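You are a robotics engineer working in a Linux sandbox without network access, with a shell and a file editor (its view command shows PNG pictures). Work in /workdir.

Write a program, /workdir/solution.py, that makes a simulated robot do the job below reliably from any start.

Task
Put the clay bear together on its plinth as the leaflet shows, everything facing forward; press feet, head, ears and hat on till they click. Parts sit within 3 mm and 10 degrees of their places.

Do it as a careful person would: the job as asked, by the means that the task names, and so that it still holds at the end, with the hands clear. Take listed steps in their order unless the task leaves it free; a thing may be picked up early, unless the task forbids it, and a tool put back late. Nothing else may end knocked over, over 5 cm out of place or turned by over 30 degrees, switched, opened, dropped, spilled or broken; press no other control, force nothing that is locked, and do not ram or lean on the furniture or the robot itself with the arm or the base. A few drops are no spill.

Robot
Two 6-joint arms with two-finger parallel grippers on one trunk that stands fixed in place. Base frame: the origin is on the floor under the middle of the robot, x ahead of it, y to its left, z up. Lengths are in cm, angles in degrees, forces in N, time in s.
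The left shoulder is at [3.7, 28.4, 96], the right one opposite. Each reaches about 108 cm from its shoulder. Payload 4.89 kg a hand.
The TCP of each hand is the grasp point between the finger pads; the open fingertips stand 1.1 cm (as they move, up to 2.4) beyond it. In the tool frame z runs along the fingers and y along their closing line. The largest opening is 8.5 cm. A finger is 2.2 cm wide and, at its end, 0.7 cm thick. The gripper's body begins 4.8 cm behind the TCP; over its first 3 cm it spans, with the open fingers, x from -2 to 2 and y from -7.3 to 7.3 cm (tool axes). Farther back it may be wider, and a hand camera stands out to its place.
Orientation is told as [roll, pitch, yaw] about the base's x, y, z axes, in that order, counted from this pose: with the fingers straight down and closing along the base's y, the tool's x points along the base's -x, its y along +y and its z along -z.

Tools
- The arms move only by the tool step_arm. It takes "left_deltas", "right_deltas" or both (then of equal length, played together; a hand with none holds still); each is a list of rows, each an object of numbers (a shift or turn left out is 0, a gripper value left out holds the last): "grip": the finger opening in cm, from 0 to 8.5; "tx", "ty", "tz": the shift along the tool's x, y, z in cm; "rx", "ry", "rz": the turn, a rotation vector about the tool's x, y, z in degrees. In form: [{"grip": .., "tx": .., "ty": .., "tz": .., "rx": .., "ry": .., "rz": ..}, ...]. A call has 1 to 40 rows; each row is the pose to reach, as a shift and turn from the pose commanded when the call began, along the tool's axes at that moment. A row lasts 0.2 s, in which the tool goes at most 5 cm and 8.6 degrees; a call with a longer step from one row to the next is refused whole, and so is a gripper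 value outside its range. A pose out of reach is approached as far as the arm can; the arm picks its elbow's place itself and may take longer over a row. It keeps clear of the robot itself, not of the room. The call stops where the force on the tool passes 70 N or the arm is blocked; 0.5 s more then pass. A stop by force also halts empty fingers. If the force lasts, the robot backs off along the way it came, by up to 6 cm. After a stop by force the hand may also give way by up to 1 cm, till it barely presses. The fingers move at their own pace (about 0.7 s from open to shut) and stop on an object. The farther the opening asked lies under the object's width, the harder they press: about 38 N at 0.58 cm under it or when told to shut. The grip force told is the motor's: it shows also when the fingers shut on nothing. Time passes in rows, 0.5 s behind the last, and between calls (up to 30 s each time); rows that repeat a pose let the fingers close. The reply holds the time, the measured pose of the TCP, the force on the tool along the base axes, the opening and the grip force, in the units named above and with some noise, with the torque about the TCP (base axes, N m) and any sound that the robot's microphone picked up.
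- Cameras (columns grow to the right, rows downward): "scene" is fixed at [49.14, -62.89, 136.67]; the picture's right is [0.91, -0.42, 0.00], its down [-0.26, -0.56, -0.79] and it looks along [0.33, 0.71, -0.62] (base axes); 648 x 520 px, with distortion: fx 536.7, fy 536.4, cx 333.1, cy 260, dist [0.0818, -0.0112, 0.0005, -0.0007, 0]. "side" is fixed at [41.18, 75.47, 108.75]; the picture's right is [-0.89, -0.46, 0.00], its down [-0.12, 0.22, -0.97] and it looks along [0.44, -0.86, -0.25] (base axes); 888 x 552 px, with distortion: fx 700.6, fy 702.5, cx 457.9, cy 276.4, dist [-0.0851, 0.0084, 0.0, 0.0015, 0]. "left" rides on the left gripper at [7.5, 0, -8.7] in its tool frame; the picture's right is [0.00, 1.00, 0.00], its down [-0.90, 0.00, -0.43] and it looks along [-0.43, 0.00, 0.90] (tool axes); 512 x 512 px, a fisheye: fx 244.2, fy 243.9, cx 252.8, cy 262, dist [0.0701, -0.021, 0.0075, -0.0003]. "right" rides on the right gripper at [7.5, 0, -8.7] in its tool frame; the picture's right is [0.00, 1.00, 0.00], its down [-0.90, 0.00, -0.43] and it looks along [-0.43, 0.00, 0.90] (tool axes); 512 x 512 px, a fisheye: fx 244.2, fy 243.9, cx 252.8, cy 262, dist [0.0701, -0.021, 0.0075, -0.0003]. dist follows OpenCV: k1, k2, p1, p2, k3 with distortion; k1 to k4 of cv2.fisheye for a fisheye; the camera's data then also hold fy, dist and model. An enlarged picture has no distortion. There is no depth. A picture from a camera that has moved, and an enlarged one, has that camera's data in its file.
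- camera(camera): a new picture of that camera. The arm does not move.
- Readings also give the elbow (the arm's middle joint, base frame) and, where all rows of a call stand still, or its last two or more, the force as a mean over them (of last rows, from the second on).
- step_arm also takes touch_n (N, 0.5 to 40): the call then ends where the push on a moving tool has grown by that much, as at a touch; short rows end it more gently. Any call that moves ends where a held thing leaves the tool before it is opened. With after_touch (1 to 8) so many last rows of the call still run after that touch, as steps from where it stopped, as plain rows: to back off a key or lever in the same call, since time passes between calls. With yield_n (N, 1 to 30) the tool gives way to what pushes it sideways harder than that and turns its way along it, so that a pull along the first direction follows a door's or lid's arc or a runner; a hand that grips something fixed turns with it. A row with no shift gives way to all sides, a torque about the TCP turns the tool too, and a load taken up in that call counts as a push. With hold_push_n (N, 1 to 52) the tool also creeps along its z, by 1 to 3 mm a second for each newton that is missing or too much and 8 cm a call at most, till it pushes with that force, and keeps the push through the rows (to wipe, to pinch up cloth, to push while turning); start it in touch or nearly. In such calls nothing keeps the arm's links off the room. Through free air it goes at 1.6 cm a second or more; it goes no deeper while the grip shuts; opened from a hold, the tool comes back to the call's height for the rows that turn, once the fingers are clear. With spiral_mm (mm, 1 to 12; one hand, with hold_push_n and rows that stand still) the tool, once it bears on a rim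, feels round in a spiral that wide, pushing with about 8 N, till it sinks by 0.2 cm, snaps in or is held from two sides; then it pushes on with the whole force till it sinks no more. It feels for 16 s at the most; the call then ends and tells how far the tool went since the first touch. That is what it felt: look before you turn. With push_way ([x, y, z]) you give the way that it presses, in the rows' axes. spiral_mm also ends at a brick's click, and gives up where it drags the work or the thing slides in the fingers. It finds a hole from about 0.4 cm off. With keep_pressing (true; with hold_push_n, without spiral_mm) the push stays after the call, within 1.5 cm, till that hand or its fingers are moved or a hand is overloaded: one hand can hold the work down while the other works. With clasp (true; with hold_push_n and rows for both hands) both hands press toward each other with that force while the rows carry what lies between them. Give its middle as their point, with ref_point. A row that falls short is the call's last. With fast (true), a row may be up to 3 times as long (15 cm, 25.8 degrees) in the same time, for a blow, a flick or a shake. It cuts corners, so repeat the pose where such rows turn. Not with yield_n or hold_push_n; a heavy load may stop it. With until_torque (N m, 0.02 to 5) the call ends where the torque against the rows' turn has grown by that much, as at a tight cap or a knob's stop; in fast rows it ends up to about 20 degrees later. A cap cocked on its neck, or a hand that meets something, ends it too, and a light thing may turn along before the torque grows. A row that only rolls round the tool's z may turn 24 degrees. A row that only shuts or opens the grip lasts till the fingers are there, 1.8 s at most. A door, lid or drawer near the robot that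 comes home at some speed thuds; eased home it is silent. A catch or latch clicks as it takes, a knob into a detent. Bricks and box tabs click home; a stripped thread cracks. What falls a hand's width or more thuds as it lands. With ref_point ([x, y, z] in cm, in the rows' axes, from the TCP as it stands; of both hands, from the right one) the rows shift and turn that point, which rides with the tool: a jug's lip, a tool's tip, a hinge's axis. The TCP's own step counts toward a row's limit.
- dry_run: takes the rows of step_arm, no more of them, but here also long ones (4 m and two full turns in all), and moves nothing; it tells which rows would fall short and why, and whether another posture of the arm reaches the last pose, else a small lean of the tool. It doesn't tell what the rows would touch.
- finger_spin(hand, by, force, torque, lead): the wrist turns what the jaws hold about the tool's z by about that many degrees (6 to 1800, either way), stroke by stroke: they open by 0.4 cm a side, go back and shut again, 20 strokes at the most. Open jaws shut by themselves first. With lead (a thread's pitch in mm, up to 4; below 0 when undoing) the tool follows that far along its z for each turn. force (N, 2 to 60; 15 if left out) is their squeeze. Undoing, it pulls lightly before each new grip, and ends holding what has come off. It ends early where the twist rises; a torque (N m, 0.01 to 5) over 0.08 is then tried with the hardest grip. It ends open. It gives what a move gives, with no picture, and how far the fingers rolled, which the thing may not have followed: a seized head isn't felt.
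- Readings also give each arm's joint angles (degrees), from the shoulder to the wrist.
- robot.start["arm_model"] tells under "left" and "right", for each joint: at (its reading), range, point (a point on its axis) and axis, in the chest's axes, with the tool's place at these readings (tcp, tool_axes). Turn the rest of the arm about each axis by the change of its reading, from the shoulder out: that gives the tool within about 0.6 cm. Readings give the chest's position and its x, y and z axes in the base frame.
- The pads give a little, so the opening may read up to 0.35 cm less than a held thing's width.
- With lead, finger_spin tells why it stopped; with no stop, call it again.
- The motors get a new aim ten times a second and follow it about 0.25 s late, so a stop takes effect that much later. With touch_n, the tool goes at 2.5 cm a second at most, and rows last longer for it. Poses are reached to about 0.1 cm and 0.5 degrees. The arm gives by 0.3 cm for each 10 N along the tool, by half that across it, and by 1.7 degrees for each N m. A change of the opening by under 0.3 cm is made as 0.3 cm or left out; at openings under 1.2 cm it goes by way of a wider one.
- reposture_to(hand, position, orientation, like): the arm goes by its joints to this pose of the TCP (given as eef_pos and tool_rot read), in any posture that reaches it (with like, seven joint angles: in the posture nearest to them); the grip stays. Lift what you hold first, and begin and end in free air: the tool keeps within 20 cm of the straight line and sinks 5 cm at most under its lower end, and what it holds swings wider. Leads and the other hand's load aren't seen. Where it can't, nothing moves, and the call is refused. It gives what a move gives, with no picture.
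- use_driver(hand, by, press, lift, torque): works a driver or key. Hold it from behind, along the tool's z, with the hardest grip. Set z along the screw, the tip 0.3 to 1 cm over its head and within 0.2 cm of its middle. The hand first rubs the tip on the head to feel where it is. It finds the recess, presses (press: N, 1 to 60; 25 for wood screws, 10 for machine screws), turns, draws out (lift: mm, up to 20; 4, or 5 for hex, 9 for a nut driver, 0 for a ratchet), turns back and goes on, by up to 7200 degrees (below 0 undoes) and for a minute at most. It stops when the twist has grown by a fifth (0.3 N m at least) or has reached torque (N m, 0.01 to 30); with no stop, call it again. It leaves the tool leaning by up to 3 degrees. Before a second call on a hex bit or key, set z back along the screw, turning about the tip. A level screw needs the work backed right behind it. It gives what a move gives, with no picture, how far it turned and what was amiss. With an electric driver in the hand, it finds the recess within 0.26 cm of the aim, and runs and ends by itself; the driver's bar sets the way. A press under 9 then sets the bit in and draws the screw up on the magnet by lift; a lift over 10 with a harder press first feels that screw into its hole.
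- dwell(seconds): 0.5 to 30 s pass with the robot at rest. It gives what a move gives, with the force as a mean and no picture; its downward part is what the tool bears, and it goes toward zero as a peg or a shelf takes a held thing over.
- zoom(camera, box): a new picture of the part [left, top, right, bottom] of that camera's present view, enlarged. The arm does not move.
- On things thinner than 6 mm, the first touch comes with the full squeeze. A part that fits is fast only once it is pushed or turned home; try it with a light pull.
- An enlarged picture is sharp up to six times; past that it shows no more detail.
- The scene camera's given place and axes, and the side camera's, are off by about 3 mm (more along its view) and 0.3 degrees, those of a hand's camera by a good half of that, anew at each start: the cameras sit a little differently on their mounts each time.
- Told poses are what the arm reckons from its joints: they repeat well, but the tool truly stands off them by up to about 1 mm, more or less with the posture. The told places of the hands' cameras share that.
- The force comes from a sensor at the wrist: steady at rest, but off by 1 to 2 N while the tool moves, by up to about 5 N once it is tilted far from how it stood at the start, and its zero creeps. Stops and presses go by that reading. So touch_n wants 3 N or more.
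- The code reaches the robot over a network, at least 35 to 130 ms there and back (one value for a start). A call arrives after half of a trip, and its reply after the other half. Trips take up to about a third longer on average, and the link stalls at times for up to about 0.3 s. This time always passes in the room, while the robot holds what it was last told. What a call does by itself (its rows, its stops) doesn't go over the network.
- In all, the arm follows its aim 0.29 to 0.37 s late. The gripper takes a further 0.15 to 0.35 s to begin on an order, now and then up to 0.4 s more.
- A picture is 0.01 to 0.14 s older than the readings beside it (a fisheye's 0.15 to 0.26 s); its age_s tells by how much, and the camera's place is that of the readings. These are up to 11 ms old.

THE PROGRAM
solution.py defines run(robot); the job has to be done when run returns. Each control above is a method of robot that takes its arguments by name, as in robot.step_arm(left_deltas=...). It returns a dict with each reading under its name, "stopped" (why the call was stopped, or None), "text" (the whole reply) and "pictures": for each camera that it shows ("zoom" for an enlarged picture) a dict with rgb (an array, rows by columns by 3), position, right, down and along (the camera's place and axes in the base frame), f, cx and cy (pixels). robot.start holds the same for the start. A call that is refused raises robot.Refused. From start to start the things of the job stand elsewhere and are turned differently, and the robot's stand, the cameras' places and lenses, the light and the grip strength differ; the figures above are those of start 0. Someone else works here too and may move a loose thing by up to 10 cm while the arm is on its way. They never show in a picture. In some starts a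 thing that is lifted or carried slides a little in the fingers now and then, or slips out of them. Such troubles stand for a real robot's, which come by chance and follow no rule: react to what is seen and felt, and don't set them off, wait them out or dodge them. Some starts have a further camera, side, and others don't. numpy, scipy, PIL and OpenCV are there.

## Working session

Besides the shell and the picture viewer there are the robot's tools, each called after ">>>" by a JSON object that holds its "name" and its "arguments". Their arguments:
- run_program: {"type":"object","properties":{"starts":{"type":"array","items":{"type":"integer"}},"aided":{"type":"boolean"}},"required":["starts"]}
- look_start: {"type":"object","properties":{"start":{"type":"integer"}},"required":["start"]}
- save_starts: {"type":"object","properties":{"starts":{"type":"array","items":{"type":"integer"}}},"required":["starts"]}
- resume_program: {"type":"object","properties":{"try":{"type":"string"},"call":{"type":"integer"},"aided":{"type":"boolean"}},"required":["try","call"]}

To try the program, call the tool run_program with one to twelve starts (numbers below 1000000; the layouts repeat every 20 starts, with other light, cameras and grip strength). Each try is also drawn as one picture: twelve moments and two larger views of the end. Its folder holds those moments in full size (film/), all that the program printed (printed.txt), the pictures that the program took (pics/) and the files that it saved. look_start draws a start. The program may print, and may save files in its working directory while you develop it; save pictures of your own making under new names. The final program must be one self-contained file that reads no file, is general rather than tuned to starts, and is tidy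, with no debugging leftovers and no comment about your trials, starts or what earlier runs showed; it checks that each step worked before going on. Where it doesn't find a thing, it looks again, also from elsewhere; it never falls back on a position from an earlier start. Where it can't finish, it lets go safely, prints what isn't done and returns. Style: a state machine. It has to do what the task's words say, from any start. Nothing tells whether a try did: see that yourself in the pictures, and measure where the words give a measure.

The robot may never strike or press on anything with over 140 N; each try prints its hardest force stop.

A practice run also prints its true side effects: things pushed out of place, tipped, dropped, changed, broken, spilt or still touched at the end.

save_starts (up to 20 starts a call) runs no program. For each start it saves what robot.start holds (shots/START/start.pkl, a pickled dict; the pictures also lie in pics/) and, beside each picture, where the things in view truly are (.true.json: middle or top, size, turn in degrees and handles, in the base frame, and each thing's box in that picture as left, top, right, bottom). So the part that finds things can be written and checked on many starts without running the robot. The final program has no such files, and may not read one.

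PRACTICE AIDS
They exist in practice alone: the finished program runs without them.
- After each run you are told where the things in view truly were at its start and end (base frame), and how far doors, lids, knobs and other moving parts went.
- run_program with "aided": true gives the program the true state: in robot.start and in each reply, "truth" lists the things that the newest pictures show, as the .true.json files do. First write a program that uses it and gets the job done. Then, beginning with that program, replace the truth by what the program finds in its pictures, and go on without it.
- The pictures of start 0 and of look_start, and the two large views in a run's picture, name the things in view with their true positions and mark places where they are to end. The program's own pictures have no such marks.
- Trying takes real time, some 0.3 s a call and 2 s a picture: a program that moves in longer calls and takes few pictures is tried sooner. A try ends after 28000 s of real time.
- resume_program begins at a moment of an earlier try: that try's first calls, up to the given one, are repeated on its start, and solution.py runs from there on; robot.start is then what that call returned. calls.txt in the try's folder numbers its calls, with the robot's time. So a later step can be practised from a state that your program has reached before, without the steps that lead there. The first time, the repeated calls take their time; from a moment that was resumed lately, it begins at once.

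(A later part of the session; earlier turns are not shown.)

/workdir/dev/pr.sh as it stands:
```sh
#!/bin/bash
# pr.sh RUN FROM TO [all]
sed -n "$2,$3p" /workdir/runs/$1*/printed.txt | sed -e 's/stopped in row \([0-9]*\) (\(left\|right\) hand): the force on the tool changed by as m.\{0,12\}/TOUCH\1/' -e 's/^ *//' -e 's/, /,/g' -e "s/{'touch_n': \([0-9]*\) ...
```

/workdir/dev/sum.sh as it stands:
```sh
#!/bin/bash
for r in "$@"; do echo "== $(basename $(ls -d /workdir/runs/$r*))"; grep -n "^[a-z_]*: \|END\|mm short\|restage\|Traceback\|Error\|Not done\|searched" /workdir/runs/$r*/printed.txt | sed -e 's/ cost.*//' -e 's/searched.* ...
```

View /workdir/view/s.png

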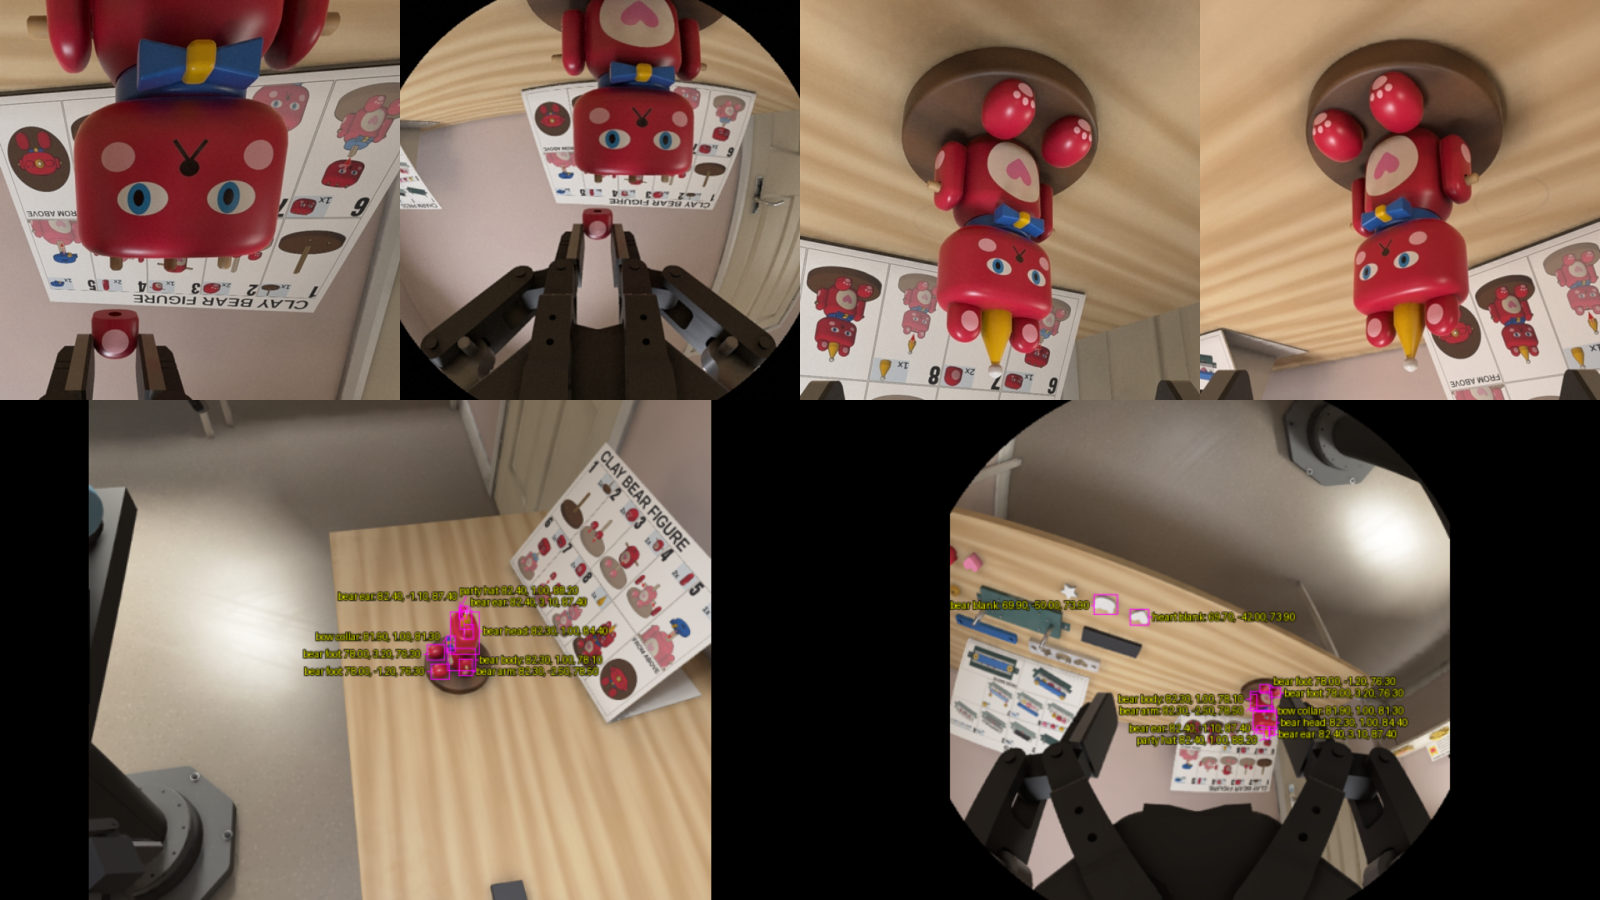

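```bash
cd /workdir && python3 - <<'EOF'
import cv2,glob,json,numpy as np
f=sorted(glob.glob('/workdir/runs/010_start1/film/*'))[-1]; im=cv2.imread(f); print(f,im.shape)
r=im[:,:,2].astype(int); g=im[:,:,1].astype(int); m=(g<0.4*r)&(r>90)
n,l,st,c=cv2.connectedComponentsWithStats(cv2.dilate(m.astype('uint8'),np.ones((5,5))))
k=1+st[1:,4].argmax(); x,y=map(int,c[k]); print(x,y)
cv2.imwrite('/workdir/view/s.png',cv2.resize(im[max(0,y-50):y+50,x-50:x+50],None,fx=6,fy=6,interpolation=cv2.INTER_CUBIC))
EOF
```

```text
/workdir/runs/010_start1/film/11_1842s.png (400, 640, 3)
295 219
```

View /workdir/view/s.png

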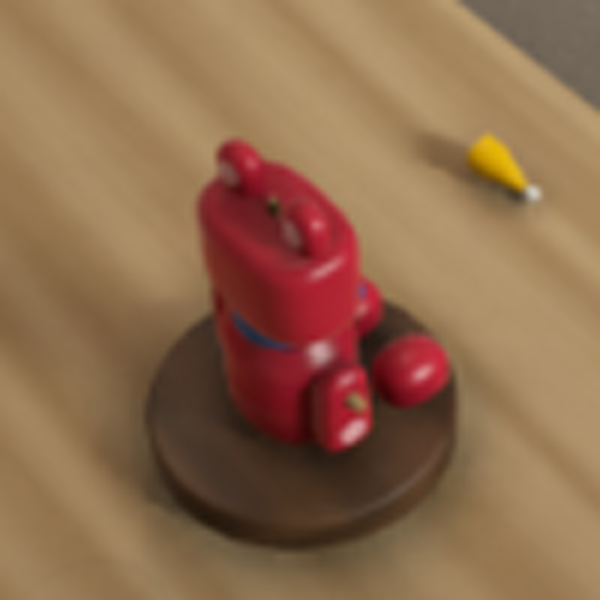

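```bash
cd /workdir && N=45 dev/sum.sh 010_start2 010_start3 010_start1
```

```text
== 010_start2
62:      searched net [0.01, -0.01, 0.02]
95:      searched net [-0.16, -0.0, 0.32]
100:      searched net [0.02, -0.01, -0.08]
104:      searched net [0.04, -0.01, -0.08]
217:      searched net [-0.0, -0.0, -0.0]
253:      searched net [0.03, -0.01, 0.01]
257:      searched net [0.01, -0.0, -0.01]
344:align: the plinth is not in sight
379:      searched net [0.01, 0.02, -0.0]
384:      searched net [0.0, -0.0, 0.0]
451:  PLAN restage hat right from [71.3, -9.1, 74.2]
485:      searched net [0.02, 0.0, 0.01]
545:END troubles 1 mounted 10 real 721
== 010_start3
84:      searched net [-0.0, -0.03, -0.0]
119:      searched net [-0.01, 0.01, -0.01]
152:      searched net [-0.01, -0.0, 0.01]
260:      searched net [0.2, 0.01, -0.26]
414:      searched net [0.0, 0.02, -0.0]
427:      searched net [0.01, -0.03, -0.03]
452:      searched net [0.12, 0.02, -0.17]
518:      searched net [0.12, 0.0, -0.2]
574:      searched net [-0.02, 0.03, -0.02]
587:      searched net [0.01, -0.01, 0.0]
600:      searched net [0.01, -0.02, 0.0]
613:      searched net [-0.0, -0.03, 0.02]
626:      searched net [0.01, 0.02, -0.03]
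646:      searched net [-0.02, 0.02, 0.0]
659:      searched net [-0.0, -0.03, 0.01]
672:      searched net [0.0, 0.01, 0.0]
685:      searched net [0.01, 0.01, 0.0]
698:      searched net [-0.01, -0.0, -0.0]
739:align: the plinth is not in sight
787:align: the plinth is not in sight
826:      searched net [0.01, -0.01, 0.01]
844:align: the plinth is not in sight
896:      searched net [-0.01, -0.02, -0.01]
909:      searched net [-0.0, -0.0, -0.0]
922:      searched net [0.11, 0.03, -0.19]
947:      searched net [-0.0, -0.02, -0.0]
977:      searched net [-0.0, -0.03, 0.0]
990:      searched net [0.0, 0.02, 0.0]
1003:      searched net [0.01, -0.01, 0.01]
1016:      searched net [-0.01, 0.01, -0.0]
1057:      searched net [0.0, -0.02, 0.01]
1070:      searched net [0.0, -0.02, 0.0]
1083:      searched net [-0.0, 0.01, -0.0]
1108:      searched net [-0.0, -0.01, -0.0]
1149:align: the plinth is not in sight
1170:  PLAN restage ear left from [56.6, 12.0, 74.1]
1201:      searched net [0.0, 0.0, 0.0]
1202:align: the ear is not to be made out in the fingers
1245:      searched net [0.0, 0.0, 0.0]
1246:align: the ear is not to be made out in the fingers
1287:      searched net [0.0, 0.0, 0.0]
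1288:align: the ear is not to be made out in the fingers
1377:      searched net [-0.01, -0.0, -0.01]
1390:      searched net [0.0, 0.01, -0.0]
1395:      searched net [0.01, -0.0, 0.0]
== 010_start1
82:      searched net [0.01, 0.01, 0.0]
115:      searched net [0.29, 0.02, 0.01]
120:      searched net [-0.13, -0.07, 0.35]
178:      searched net [0.02, 0.01, -0.0]
260:      searched net [-0.06, 0.0, 0.46]
295:      searched net [0.01, 0.02, -0.0]
450:      searched net [0.01, -0.03, 0.01]
463:      searched net [0.01, 0.05, -0.01]
476:      searched net [0.15, -0.04, -0.34]
592:align: the plinth is not in sight
657:      searched net [0.01, -0.02, 0.0]
679:align: the plinth is not in sight
714:      searched net [0.0, -0.03, 0.0]
727:      searched net [0.01, -0.02, -0.05]
759:      searched net [0.01, 0.02, -0.02]
789:      searched net [-0.33, -0.01, 0.65]
802:      searched net [0.3, -0.07, -0.69]
820:      searched net [-0.01, 0.01, -0.01]
830:align: the plinth is not in sight
869:      searched net [0.15, -0.06, -0.33]
900:      searched net [0.32, 0.08, -0.39]
913:      searched net [-0.0, -0.0, -0.0]
926:      searched net [-0.28, 0.01, 0.33]
939:      searched net [-0.0, 0.01, -0.0]
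957:      searched net [0.01, 0.03, 0.0]
970:      searched net [-0.01, -0.09, -0.05]
983:      searched net [-0.0, -0.02, -0.0]
989:  PLAN restage ear right from [67.1, -23.7, 74.1]
998:grasp: the fingers did not shut on the ear
1034:      searched net [0.0, 0.0, -0.0]
1040:  PLAN restage ear left from [67.9, 7.3, 74.1]
1070:      searched net [-0.02, 0.01, -0.01]
1080:align: the plinth is not in sight
1116:      searched net [-0.0, 0.0, -0.0]
1129:      searched net [0.13, -0.03, -0.31]
1142:      searched net [-0.0, 0.03, 0.06]
1160:      searched net [0.01, 0.01, -0.0]
1173:      searched net [0.0, 0.03, -0.0]
1198:      searched net [0.0, -0.02, -0.0]
1228:  PLAN restage ear right from [57.1, -21.6, 74.1]
1258:      searched net [0.01, 0.0, 0.0]
1263:      searched net [0.0, 0.0, 0.0]
1264:align: the ear is not to be made out in the fingers
1306:      searched net [0.0, 0.0, 0.0]
1307:align: the ear is not to be made out in the fingers
```

```bash
cd /workdir && dev/pr.sh 010_start2 88 125; echo ...; dev/pr.sh 010_start2 325 345; echo ...; dev/pr.sh 010_start2 366 512
```

```text
#52 grasp foot v[37] a=.25 d=[.07,-.04,0] r=[0,0,1.8] yaw 77.6 ERR [0,.02,-.04] y76t0
#53 feel_hold foot v[38] a=.00 d=[0,0,0] r=[0,0,0] yaw -90.0 ERR [.02,.11,-.09] y-90t1
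searched 12: best #64 feel_hold foot v[38] a=.80 d=[.01,0,-.15] r=[-.1,5.1,0] yaw -90.0 ERR [-.14,.12,-.4] y-90t1 net [-.16,0,.32]
#65 fit_figure plinth v[38] a=.70 d=[-.01,.06,0] r=[0,0,-.8] yaw -90.8 ERR [.02,.06,-.08] y-90t0
#66 feel_hold foot v[39] a=.35 d=[-.01,.01,-.01] r=[0,-.1,0] yaw -90.9 ERR [0,.1,-.49] y-91t15
searched 28: best #67 feel_hold foot v[39] a=.49 d=[.02,-.01,-.08] r=[.2,3.9,-.2] yaw -90.7 ERR [.01,.11,-.41] y-91t15 net [.02,-.01,-.08]
#94 fit_figure plinth v[39] a=.69 d=[.01,0,0] r=[0,0,.4] yaw -90.4 ERR [.02,.06,-.08] y-90t0
#95 feel_hold foot v[40] a=.00 d=[0,0,0] r=[0,0,0] yaw -90.7 ERR [-.01,.07,-.34] y-91t10
searched 28: best #96 feel_hold foot v[40] a=.50 d=[.04,-.01,-.08] r=[.1,2.9,-.2] yaw -90.4 ERR [.01,.08,-.25] y-91t10 net [.04,-.01,-.08]
#123 fit_figure plinth v[39,40] a=.72 d=[-.01,.03,0] r=[0,0,0] yaw -90.4 ERR [.01,.08,-.08] y-90t0
l 12 T7 p=[77.69,-1.18,79.06] F=[.1,-.1,2.0] w=2.56 sq=31.8 TOUCH9
depth 0.20 to_go 0.52 beside 0.06 turned 0.1
l 12 T7 p=[77.78,-1.09,79.05] F=[-.2,.6,2.2] w=2.56 sq=32.0 TOUCH8
depth 0.21 to_go 0.51 beside 0.15 turned 0.2
l 12 T7 p=[77.59,-1.16,78.45] F=[-.1,.4,6.5] w=2.56 sq=31.7  
depth 0.82 to_go -.10 beside 0.10 turned 0.5
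depth 0.82 to_go -.10 beside 0.10 turned 0.5
l 14 T18 p=[77.64,-1.15,78.3] F=[-1.3,.9,3.5] w=2.56 sq=31.8 TOUCH11ard': 'snap'}
l 15 T8 p=[76.79,-1.11,84.14] F=[.8,.6,-.3] w=3.11 sq=.0  
#124 fit_figure plinth v[41] a=.52 d=[0,-.05,0] r=[0,0,.2] yaw -90.2 ERR [.02,.04,-.09] y-90t0
#125 measure foot v[41] a=.60 d=[.01,-.01,-.01] r=[-.4,-.8,-.6] yaw -90.8 ERR [0,.04,-.04] y-91t0
...
#270 fit_figure plinth v[74,75] a=.42 d=[-.35,-.12,0] r=[-.1,0,.3] yaw -89.6 ERR [.02,-.02,-.09] y-90t0
#271 fit_figure plinth v[74,75] a=.10 d=[-.31,-.16,0] r=[0,0,4.4] yaw 68.4 ERR [.05,-.06,-.09] y-90t0
#272 fit_figure plinth v[74,75] a=.08 d=[-.02,-.23,0] r=[0,0,-2.8] yaw 49.2 ERR [.35,-.12,-.08] y-90t0
#273 fit_figure plinth v[74,75] a=.09 d=[-.33,-.15,0] r=[0,0,.1] yaw 4.1 ERR [.04,-.05,-.08] y-90t0
#274 fit_figure plinth v[74,75] a=.11 d=[-.26,-.15,0] r=[0,0,.8] yaw 76.8 ERR [.11,-.04,-.08] y-90t0
#275 fit_figure plinth v[74,75] a=.09 d=[-.04,-.18,0] r=[0,0,-1.2] yaw 38.8 ERR [.32,-.07,-.08] y-90t0
#276 fit_figure plinth v[74,75] a=.11 d=[-.34,-.15,0] r=[0,0,.7] yaw 16.7 ERR [.03,-.05,-.08] y-90t0
#277 feel_hold ear v[76] a=.49 d=[.01,0,.01] r=[.1,.1,0] yaw -89.3 ERR [.03,.01,.09] y91t0
#278 fit_figure plinth v[76] a=.24 d=[-.07,.01,0] r=[0,0,-.1] yaw -89.7 ERR [-.05,-.01,-.08] y-90t0
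#279 find_figure plinth v[77,78] a=.22 d=[.04,-.18,0] r=[-.1,0,0] yaw 0.0 ERR [.14,1.82,-.08] y-90t0
#282 fit_figure plinth v[79,80] a=.03 d=[.07,-.27,0] r=[0,0,-1.5] yaw -91.0 ERR [.21,1.55,-.09] y-90t0
#283 fit_figure plinth v[79,80] a=.03 d=[.02,0,0] r=[0,0,.7] yaw -9.3 ERR [.16,1.82,-.09] y-90t0
#284 fit_figure plinth v[79,80] a=.02 d=[.34,-.33,0] r=[0,0,-2.8] yaw 41.2 ERR [.48,1.49,-.08] y-90t0
#285 fit_figure plinth v[79,80] a=.02 d=[-.22,-.11,0] r=[0,0,4.4] yaw 60.4 ERR [-.08,1.71,-.08] y-90t0
#286 fit_figure plinth v[79,80] a=.03 d=[.28,-.22,0] r=[0,0,-4.9] yaw 27.1 ERR [.42,1.59,-.08] y-90t0
#287 fit_figure plinth v[79,80] a=.02 d=[-.07,.04,0] r=[0,0,1.5] yaw 13.5 ERR [.07,1.86,-.08] y-90t0
#288 fit_figure plinth v[79,80] a=.03 d=[-.23,0,0] r=[0,0,.8] yaw 68.8 ERR [-.09,1.82,-.08] y-90t0
align: the plinth is not in sight
...
PLAN right ear left from [65.8,.6,74.1] cost 2.8 w 1.97 lean 7/82 tip [0,.38,1.86]
#301 approach ear v[87] a=.54 d=[.06,.02,0] r=[0,0,1.4] yaw -90.7 ERR [.07,.05,-.06] y89t90
l 15 T4 p=[67.05,.68,76.2] F=[.5,.4,1.0] w=3.01 sq=.1  
#302 grasp ear v[88] a=.48 d=[.01,-.04,0] r=[0,0,-.5] yaw -91.2 ERR [.07,.01,-.06] y89t90
#303 feel_hold ear v[89] a=.29 d=[.01,.02,0] r=[-.3,.2,.1] yaw -89.5 ERR [.08,-.01,.08] y96t1
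searched 28: best #304 feel_hold ear v[89] a=.35 d=[.03,.04,-.03] r=[-.1,.5,.2] yaw -89.6 ERR [.05,.01,.06] y96t1 net [.01,.02,0]
#331 fit_figure plinth v[89] a=.26 d=[-.05,.06,0] r=[0,0,0] yaw -89.8 ERR [-.05,.02,-.08] y-90t0
#332 track head v[89] a=.55 d=[.01,-.01,.03] r=[0,.2,.3] yaw -89.3 ERR [-.04,.01,.05] y-90t0
#333 feel_hold ear v[90] a=.42 d=[0,0,0] r=[-.1,-.1,-.1] yaw -89.3 ERR [.09,-.03,.05] y96t1
searched 28: best #352 feel_hold ear v[90] a=.41 d=[.01,.01,-.06] r=[0,-10.5,0] yaw -89.5 ERR [.03,-.02,.05] y96t1 net [0,0,0]
#361 fit_figure plinth v[89,90] a=.42 d=[0,-.02,.01] r=[0,0,0] yaw -89.8 ERR [-.05,0,-.08] y-90t0
#362 track head v[89,90] a=.63 d=[.02,-.01,.01] r=[-.1,.2,-.2] yaw -89.5 ERR [-.02,-.02,.06] y-90t0
l 12 T7 p=[80.22,3.23,89.29] F=[5.4,2.0,-2.0] w=1.93 sq=32.3 TOUCH7
depth -.00 to_go 0.69 beside 0.07 turned 0.2
l 12 T7 p=[80.08,3.14,89.27] F=[5.7,1.7,-1.6] w=1.93 sq=31.5 TOUCH7
depth 0.01 to_go 0.68 beside 0.14 turned 0.5
l 12 T7 p=[80.34,3.23,88.72] F=[4.5,2.9,-1.3] w=1.93 sq=31.6 TOUCH11
depth 0.57 to_go 0.12 beside 0.13 turned 0.2
depth 0.57 to_go 0.12 beside 0.13 turned 0.2
l 16 T18 p=[80.32,3.23,88.58] F=[5.9,2.2,1.4] w=1.93 sq=31.8 TOUCH12ard': 'snap'}
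l 14 T8 p=[74.42,3.15,89.31] F=[3.9,2.8,-3.2] w=2.39 sq=.1  
#363 fit_figure plinth v[91] a=.38 d=[.04,.02,-.01] r=[0,0,0] yaw -89.8 ERR [-.01,.01,-.09] y-90t0
#364 track head v[91] a=.56 d=[0,.01,0] r=[-.2,0,-.1] yaw -89.7 ERR [.02,0,.05] y-90t1
#365 measure ear v[91] a=.79 d=[0,.04,-.02] r=[.1,-.2,5.1] yaw -84.2 ERR [.02,.05,-.03] y96t1
#366 measure ear v[91] a=.84 d=[0,.03,-.01] r=[-.2,-.2,5.5] yaw -84.2 ERR [.03,.05,-.03] y96t1
judge right ear [-.01,.03,5.47]
the right ear is on
PLAN left ear right from [63.8,11.1,74.1] cost 3.1 w 1.97 lean 7/82 tip [0,.38,1.86]
#367 approach ear v[92] a=.82 d=[.02,-.07,0] r=[0,0,.4] yaw 77.5 ERR [.03,-.05,-.06] y-102t90
r 15 T4 p=[62.65,11.28,76.2] F=[-.6,.8,.8] w=2.95 sq=.2  
#368 grasp ear v[93] a=.47 d=[-.05,-.03,0] r=[0,0,.1] yaw 77.6 ERR [-.02,.02,-.06] y-102t90
#369 feel_hold ear v[94] a=.51 d=[0,-.02,0] r=[-.1,.1,0] yaw -89.6 ERR [.07,-.03,.11] y91t1
#370 fit_figure plinth v[94] a=.45 d=[-.05,-.02,.01] r=[0,0,-.1] yaw -89.9 ERR [-.05,-.01,-.07] y-90t0
#371 track head v[94] a=.62 d=[.01,-.01,.01] r=[-.2,.1,.1] yaw -89.6 ERR [-.02,-.03,.07] y-90t1
#372 feel_hold ear v[95] a=.64 d=[0,0,0] r=[-.1,.1,-.1] yaw -89.5 ERR [.04,-.02,.06] y91t1
#373 fit_figure plinth v[94,95] a=.52 d=[-.03,0,0] r=[-.1,0,0] yaw -89.9 ERR [-.08,-.01,-.08] y-90t0
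#374 track head v[94,95] a=.65 d=[.01,0,0] r=[-.2,.1,0] yaw -89.7 ERR [-.04,-.02,.07] y-90t1
r 12 T7 p=[80.28,-1.12,88.71] F=[-2.0,.4,3.0] w=1.96 sq=31.6 TOUCH12
depth 0.55 to_go 0.14 beside 0.09 turned 1.0
depth 0.55 to_go 0.14 beside 0.09 turned 1.0
r 16 T18 p=[80.27,-1.17,88.55] F=[-1.2,1.0,5.3] w=1.96 sq=32.0 TOUCH11rd': 'snap'}
r 15 T8 p=[74.36,-1.13,89.13] F=[-2.6,.4,2.2] w=2.45 sq=.0  
#375 fit_figure plinth v[96] a=.28 d=[.04,-.03,0] r=[0,0,-.1] yaw -90.0 ERR [-.04,-.06,-.08] y-90t0
#376 track head v[96] a=.55 d=[0,.02,-.02] r=[.2,0,-.3] yaw -90.1 ERR [.01,-.06,.04] y-90t0
#377 measure ear v[96] a=.89 d=[0,-.04,-.04] r=[-1.2,-.7,.3] yaw -89.7 ERR [.05,.02,-.01] y90t0
#378 measure ear v[96] a=.89 d=[0,-.05,-.02] r=[-.8,-.6,.5] yaw -89.6 ERR [.03,.02,-.02] y90t0
judge left ear [-.01,.08,1.63]
the left ear is on
PLAN restage hat right from [71.3,-9.1,74.2] cost 3.6 w 1.8 lean 57/21 tip [0,-.01,.2]
#379 approach hat v[97] a=.69 d=[.03,-.01,0] r=[0,0,.3] yaw -130.8 ERR [.03,-.04,-.02] y12t102
r 15 T4 p=[71.68,-9.45,75.89] F=[.3,-1.0,.6] w=2.84 sq=.0  
#380 grasp hat v[98] a=.57 d=[-.01,.01,0] r=[0,0,-.6] yaw -131.4 ERR [.02,-.03,-.02] y12t102
#381 feel_hold hat v[99] a=.71 d=[0,0,-.02] r=[.3,-.1,-.3] yaw -131.1 ERR [.03,-.05,-.06] y12t102
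r 14 T3 p=[67.89,-12.24,76.36] F=[.5,.4,1.1] w=1.76 sq=32.5 TOUCH13
r 14 T8 p=[67.81,-14.33,81.98] F=[0,.8,.6] w=2.81 sq=.0  
PLAN hat right from [67.9,-11.5,75.3] cost 0.8 w 1.8 lean 0/1 tip [0,0,.15]
#382 approach hat v[100] a=.53 d=[.01,-.59,0] r=[0,0,-5.7] yaw -6.0 ERR [.01,-.11,.02] y-105t0
r 15 T4 p=[67.86,-12.09,76.02] F=[-.3,.4,-.3] w=2.81 sq=.0  
#383 grasp hat v[101] a=.37 d=[-.05,0,0] r=[0,0,1.5] yaw -4.5 ERR [-.03,-.11,-.08] y-106t1
#384 feel_hold hat v[102] a=.52 d=[-.01,0,-.01] r=[.4,.4,0] yaw -90.5 ERR [-.03,-.04,-.01] y-102t1
#385 fit_figure plinth v[102] a=.39 d=[.05,-.01,0] r=[0,-.1,-.5] yaw -90.4 ERR [.01,-.06,-.08] y-90t0
#386 track head v[102] a=.70 d=[-.03,.01,0] r=[0,-.1,.5] yaw -90.1 ERR [.02,-.05,.03] y-90t0
#387 feel_hold hat v[103] a=.33 d=[.02,0,.01] r=[.1,.3,0] yaw -90.0 ERR [.03,-.07,.03] y-101t1
searched 28: best #388 feel_hold hat v[103] a=.38 d=[.03,.01,0] r=[.1,.7,0] yaw -90.0 ERR [.03,-.06,.04] y-101t1 net [.02,0,.01]
#415 fit_figure plinth v[102,103] a=.48 d=[.02,-.02,0] r=[0,-.1,0] yaw -90.4 ERR [.03,-.08,-.08] y-90t0
#416 track head v[102,103] a=.58 d=[0,0,0] r=[.1,0,.1] yaw -90.0 ERR [.04,-.07,.04] y-90t0
r 12 T7 p=[82.36,.99,88.91] F=[-1.0,.9,.8] w=1.8 sq=32.1 TOUCH12rd': 'snap'}
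depth 0.72 to_go -.03 beside 0.03 turned 0.3
depth 0.72 to_go -.03 beside 0.03 turned 0.3
r 15 T8 p=[82.36,1.09,94.98] F=[-.3,.5,-.3] w=2.29 sq=.0  
#417 fit_figure plinth v[104] a=.49 d=[0,.01,0] r=[0,-.1,.2] yaw -90.3 ERR [.04,-.06,-.08] y-90t0
#418 track head v[104] a=.65 d=[.01,.01,0] r=[0,0,0] yaw -89.8 ERR [.06,-.04,.04] y-90t0
#419 measure hat v[104] a=.41 d=[0,0,.04] r=[.6,.1,-.1] yaw -89.5 ERR [-.02,-.03,.08] y-101t0
#420 measure hat v[104] a=.41 d=[0,0,.04] r=[.5,.1,-.2] yaw -90.1 ERR [-.01,-.02,.09] y-101t0
judge hat [.04,.01,.58]
the hat is on
#421 fit_figure plinth v[105,106] a=.49 d=[-.01,.03,0] r=[0,0,.2] yaw -90.1 ERR [.04,-.03,-.08] y-90t0
#422 measure foot v[105,106] a=.58 d=[.02,-.01,-.01] r=[.8,.4,-.2] yaw -90.9 ERR [.03,-.04,-.04] y-91t0
#423 measure foot v[105,106] a=.59 d=[.02,-.01,-.01] r=[1.0,.4,-.8] yaw -91.0 ERR [.03,-.04,-.04] y-91t0
```

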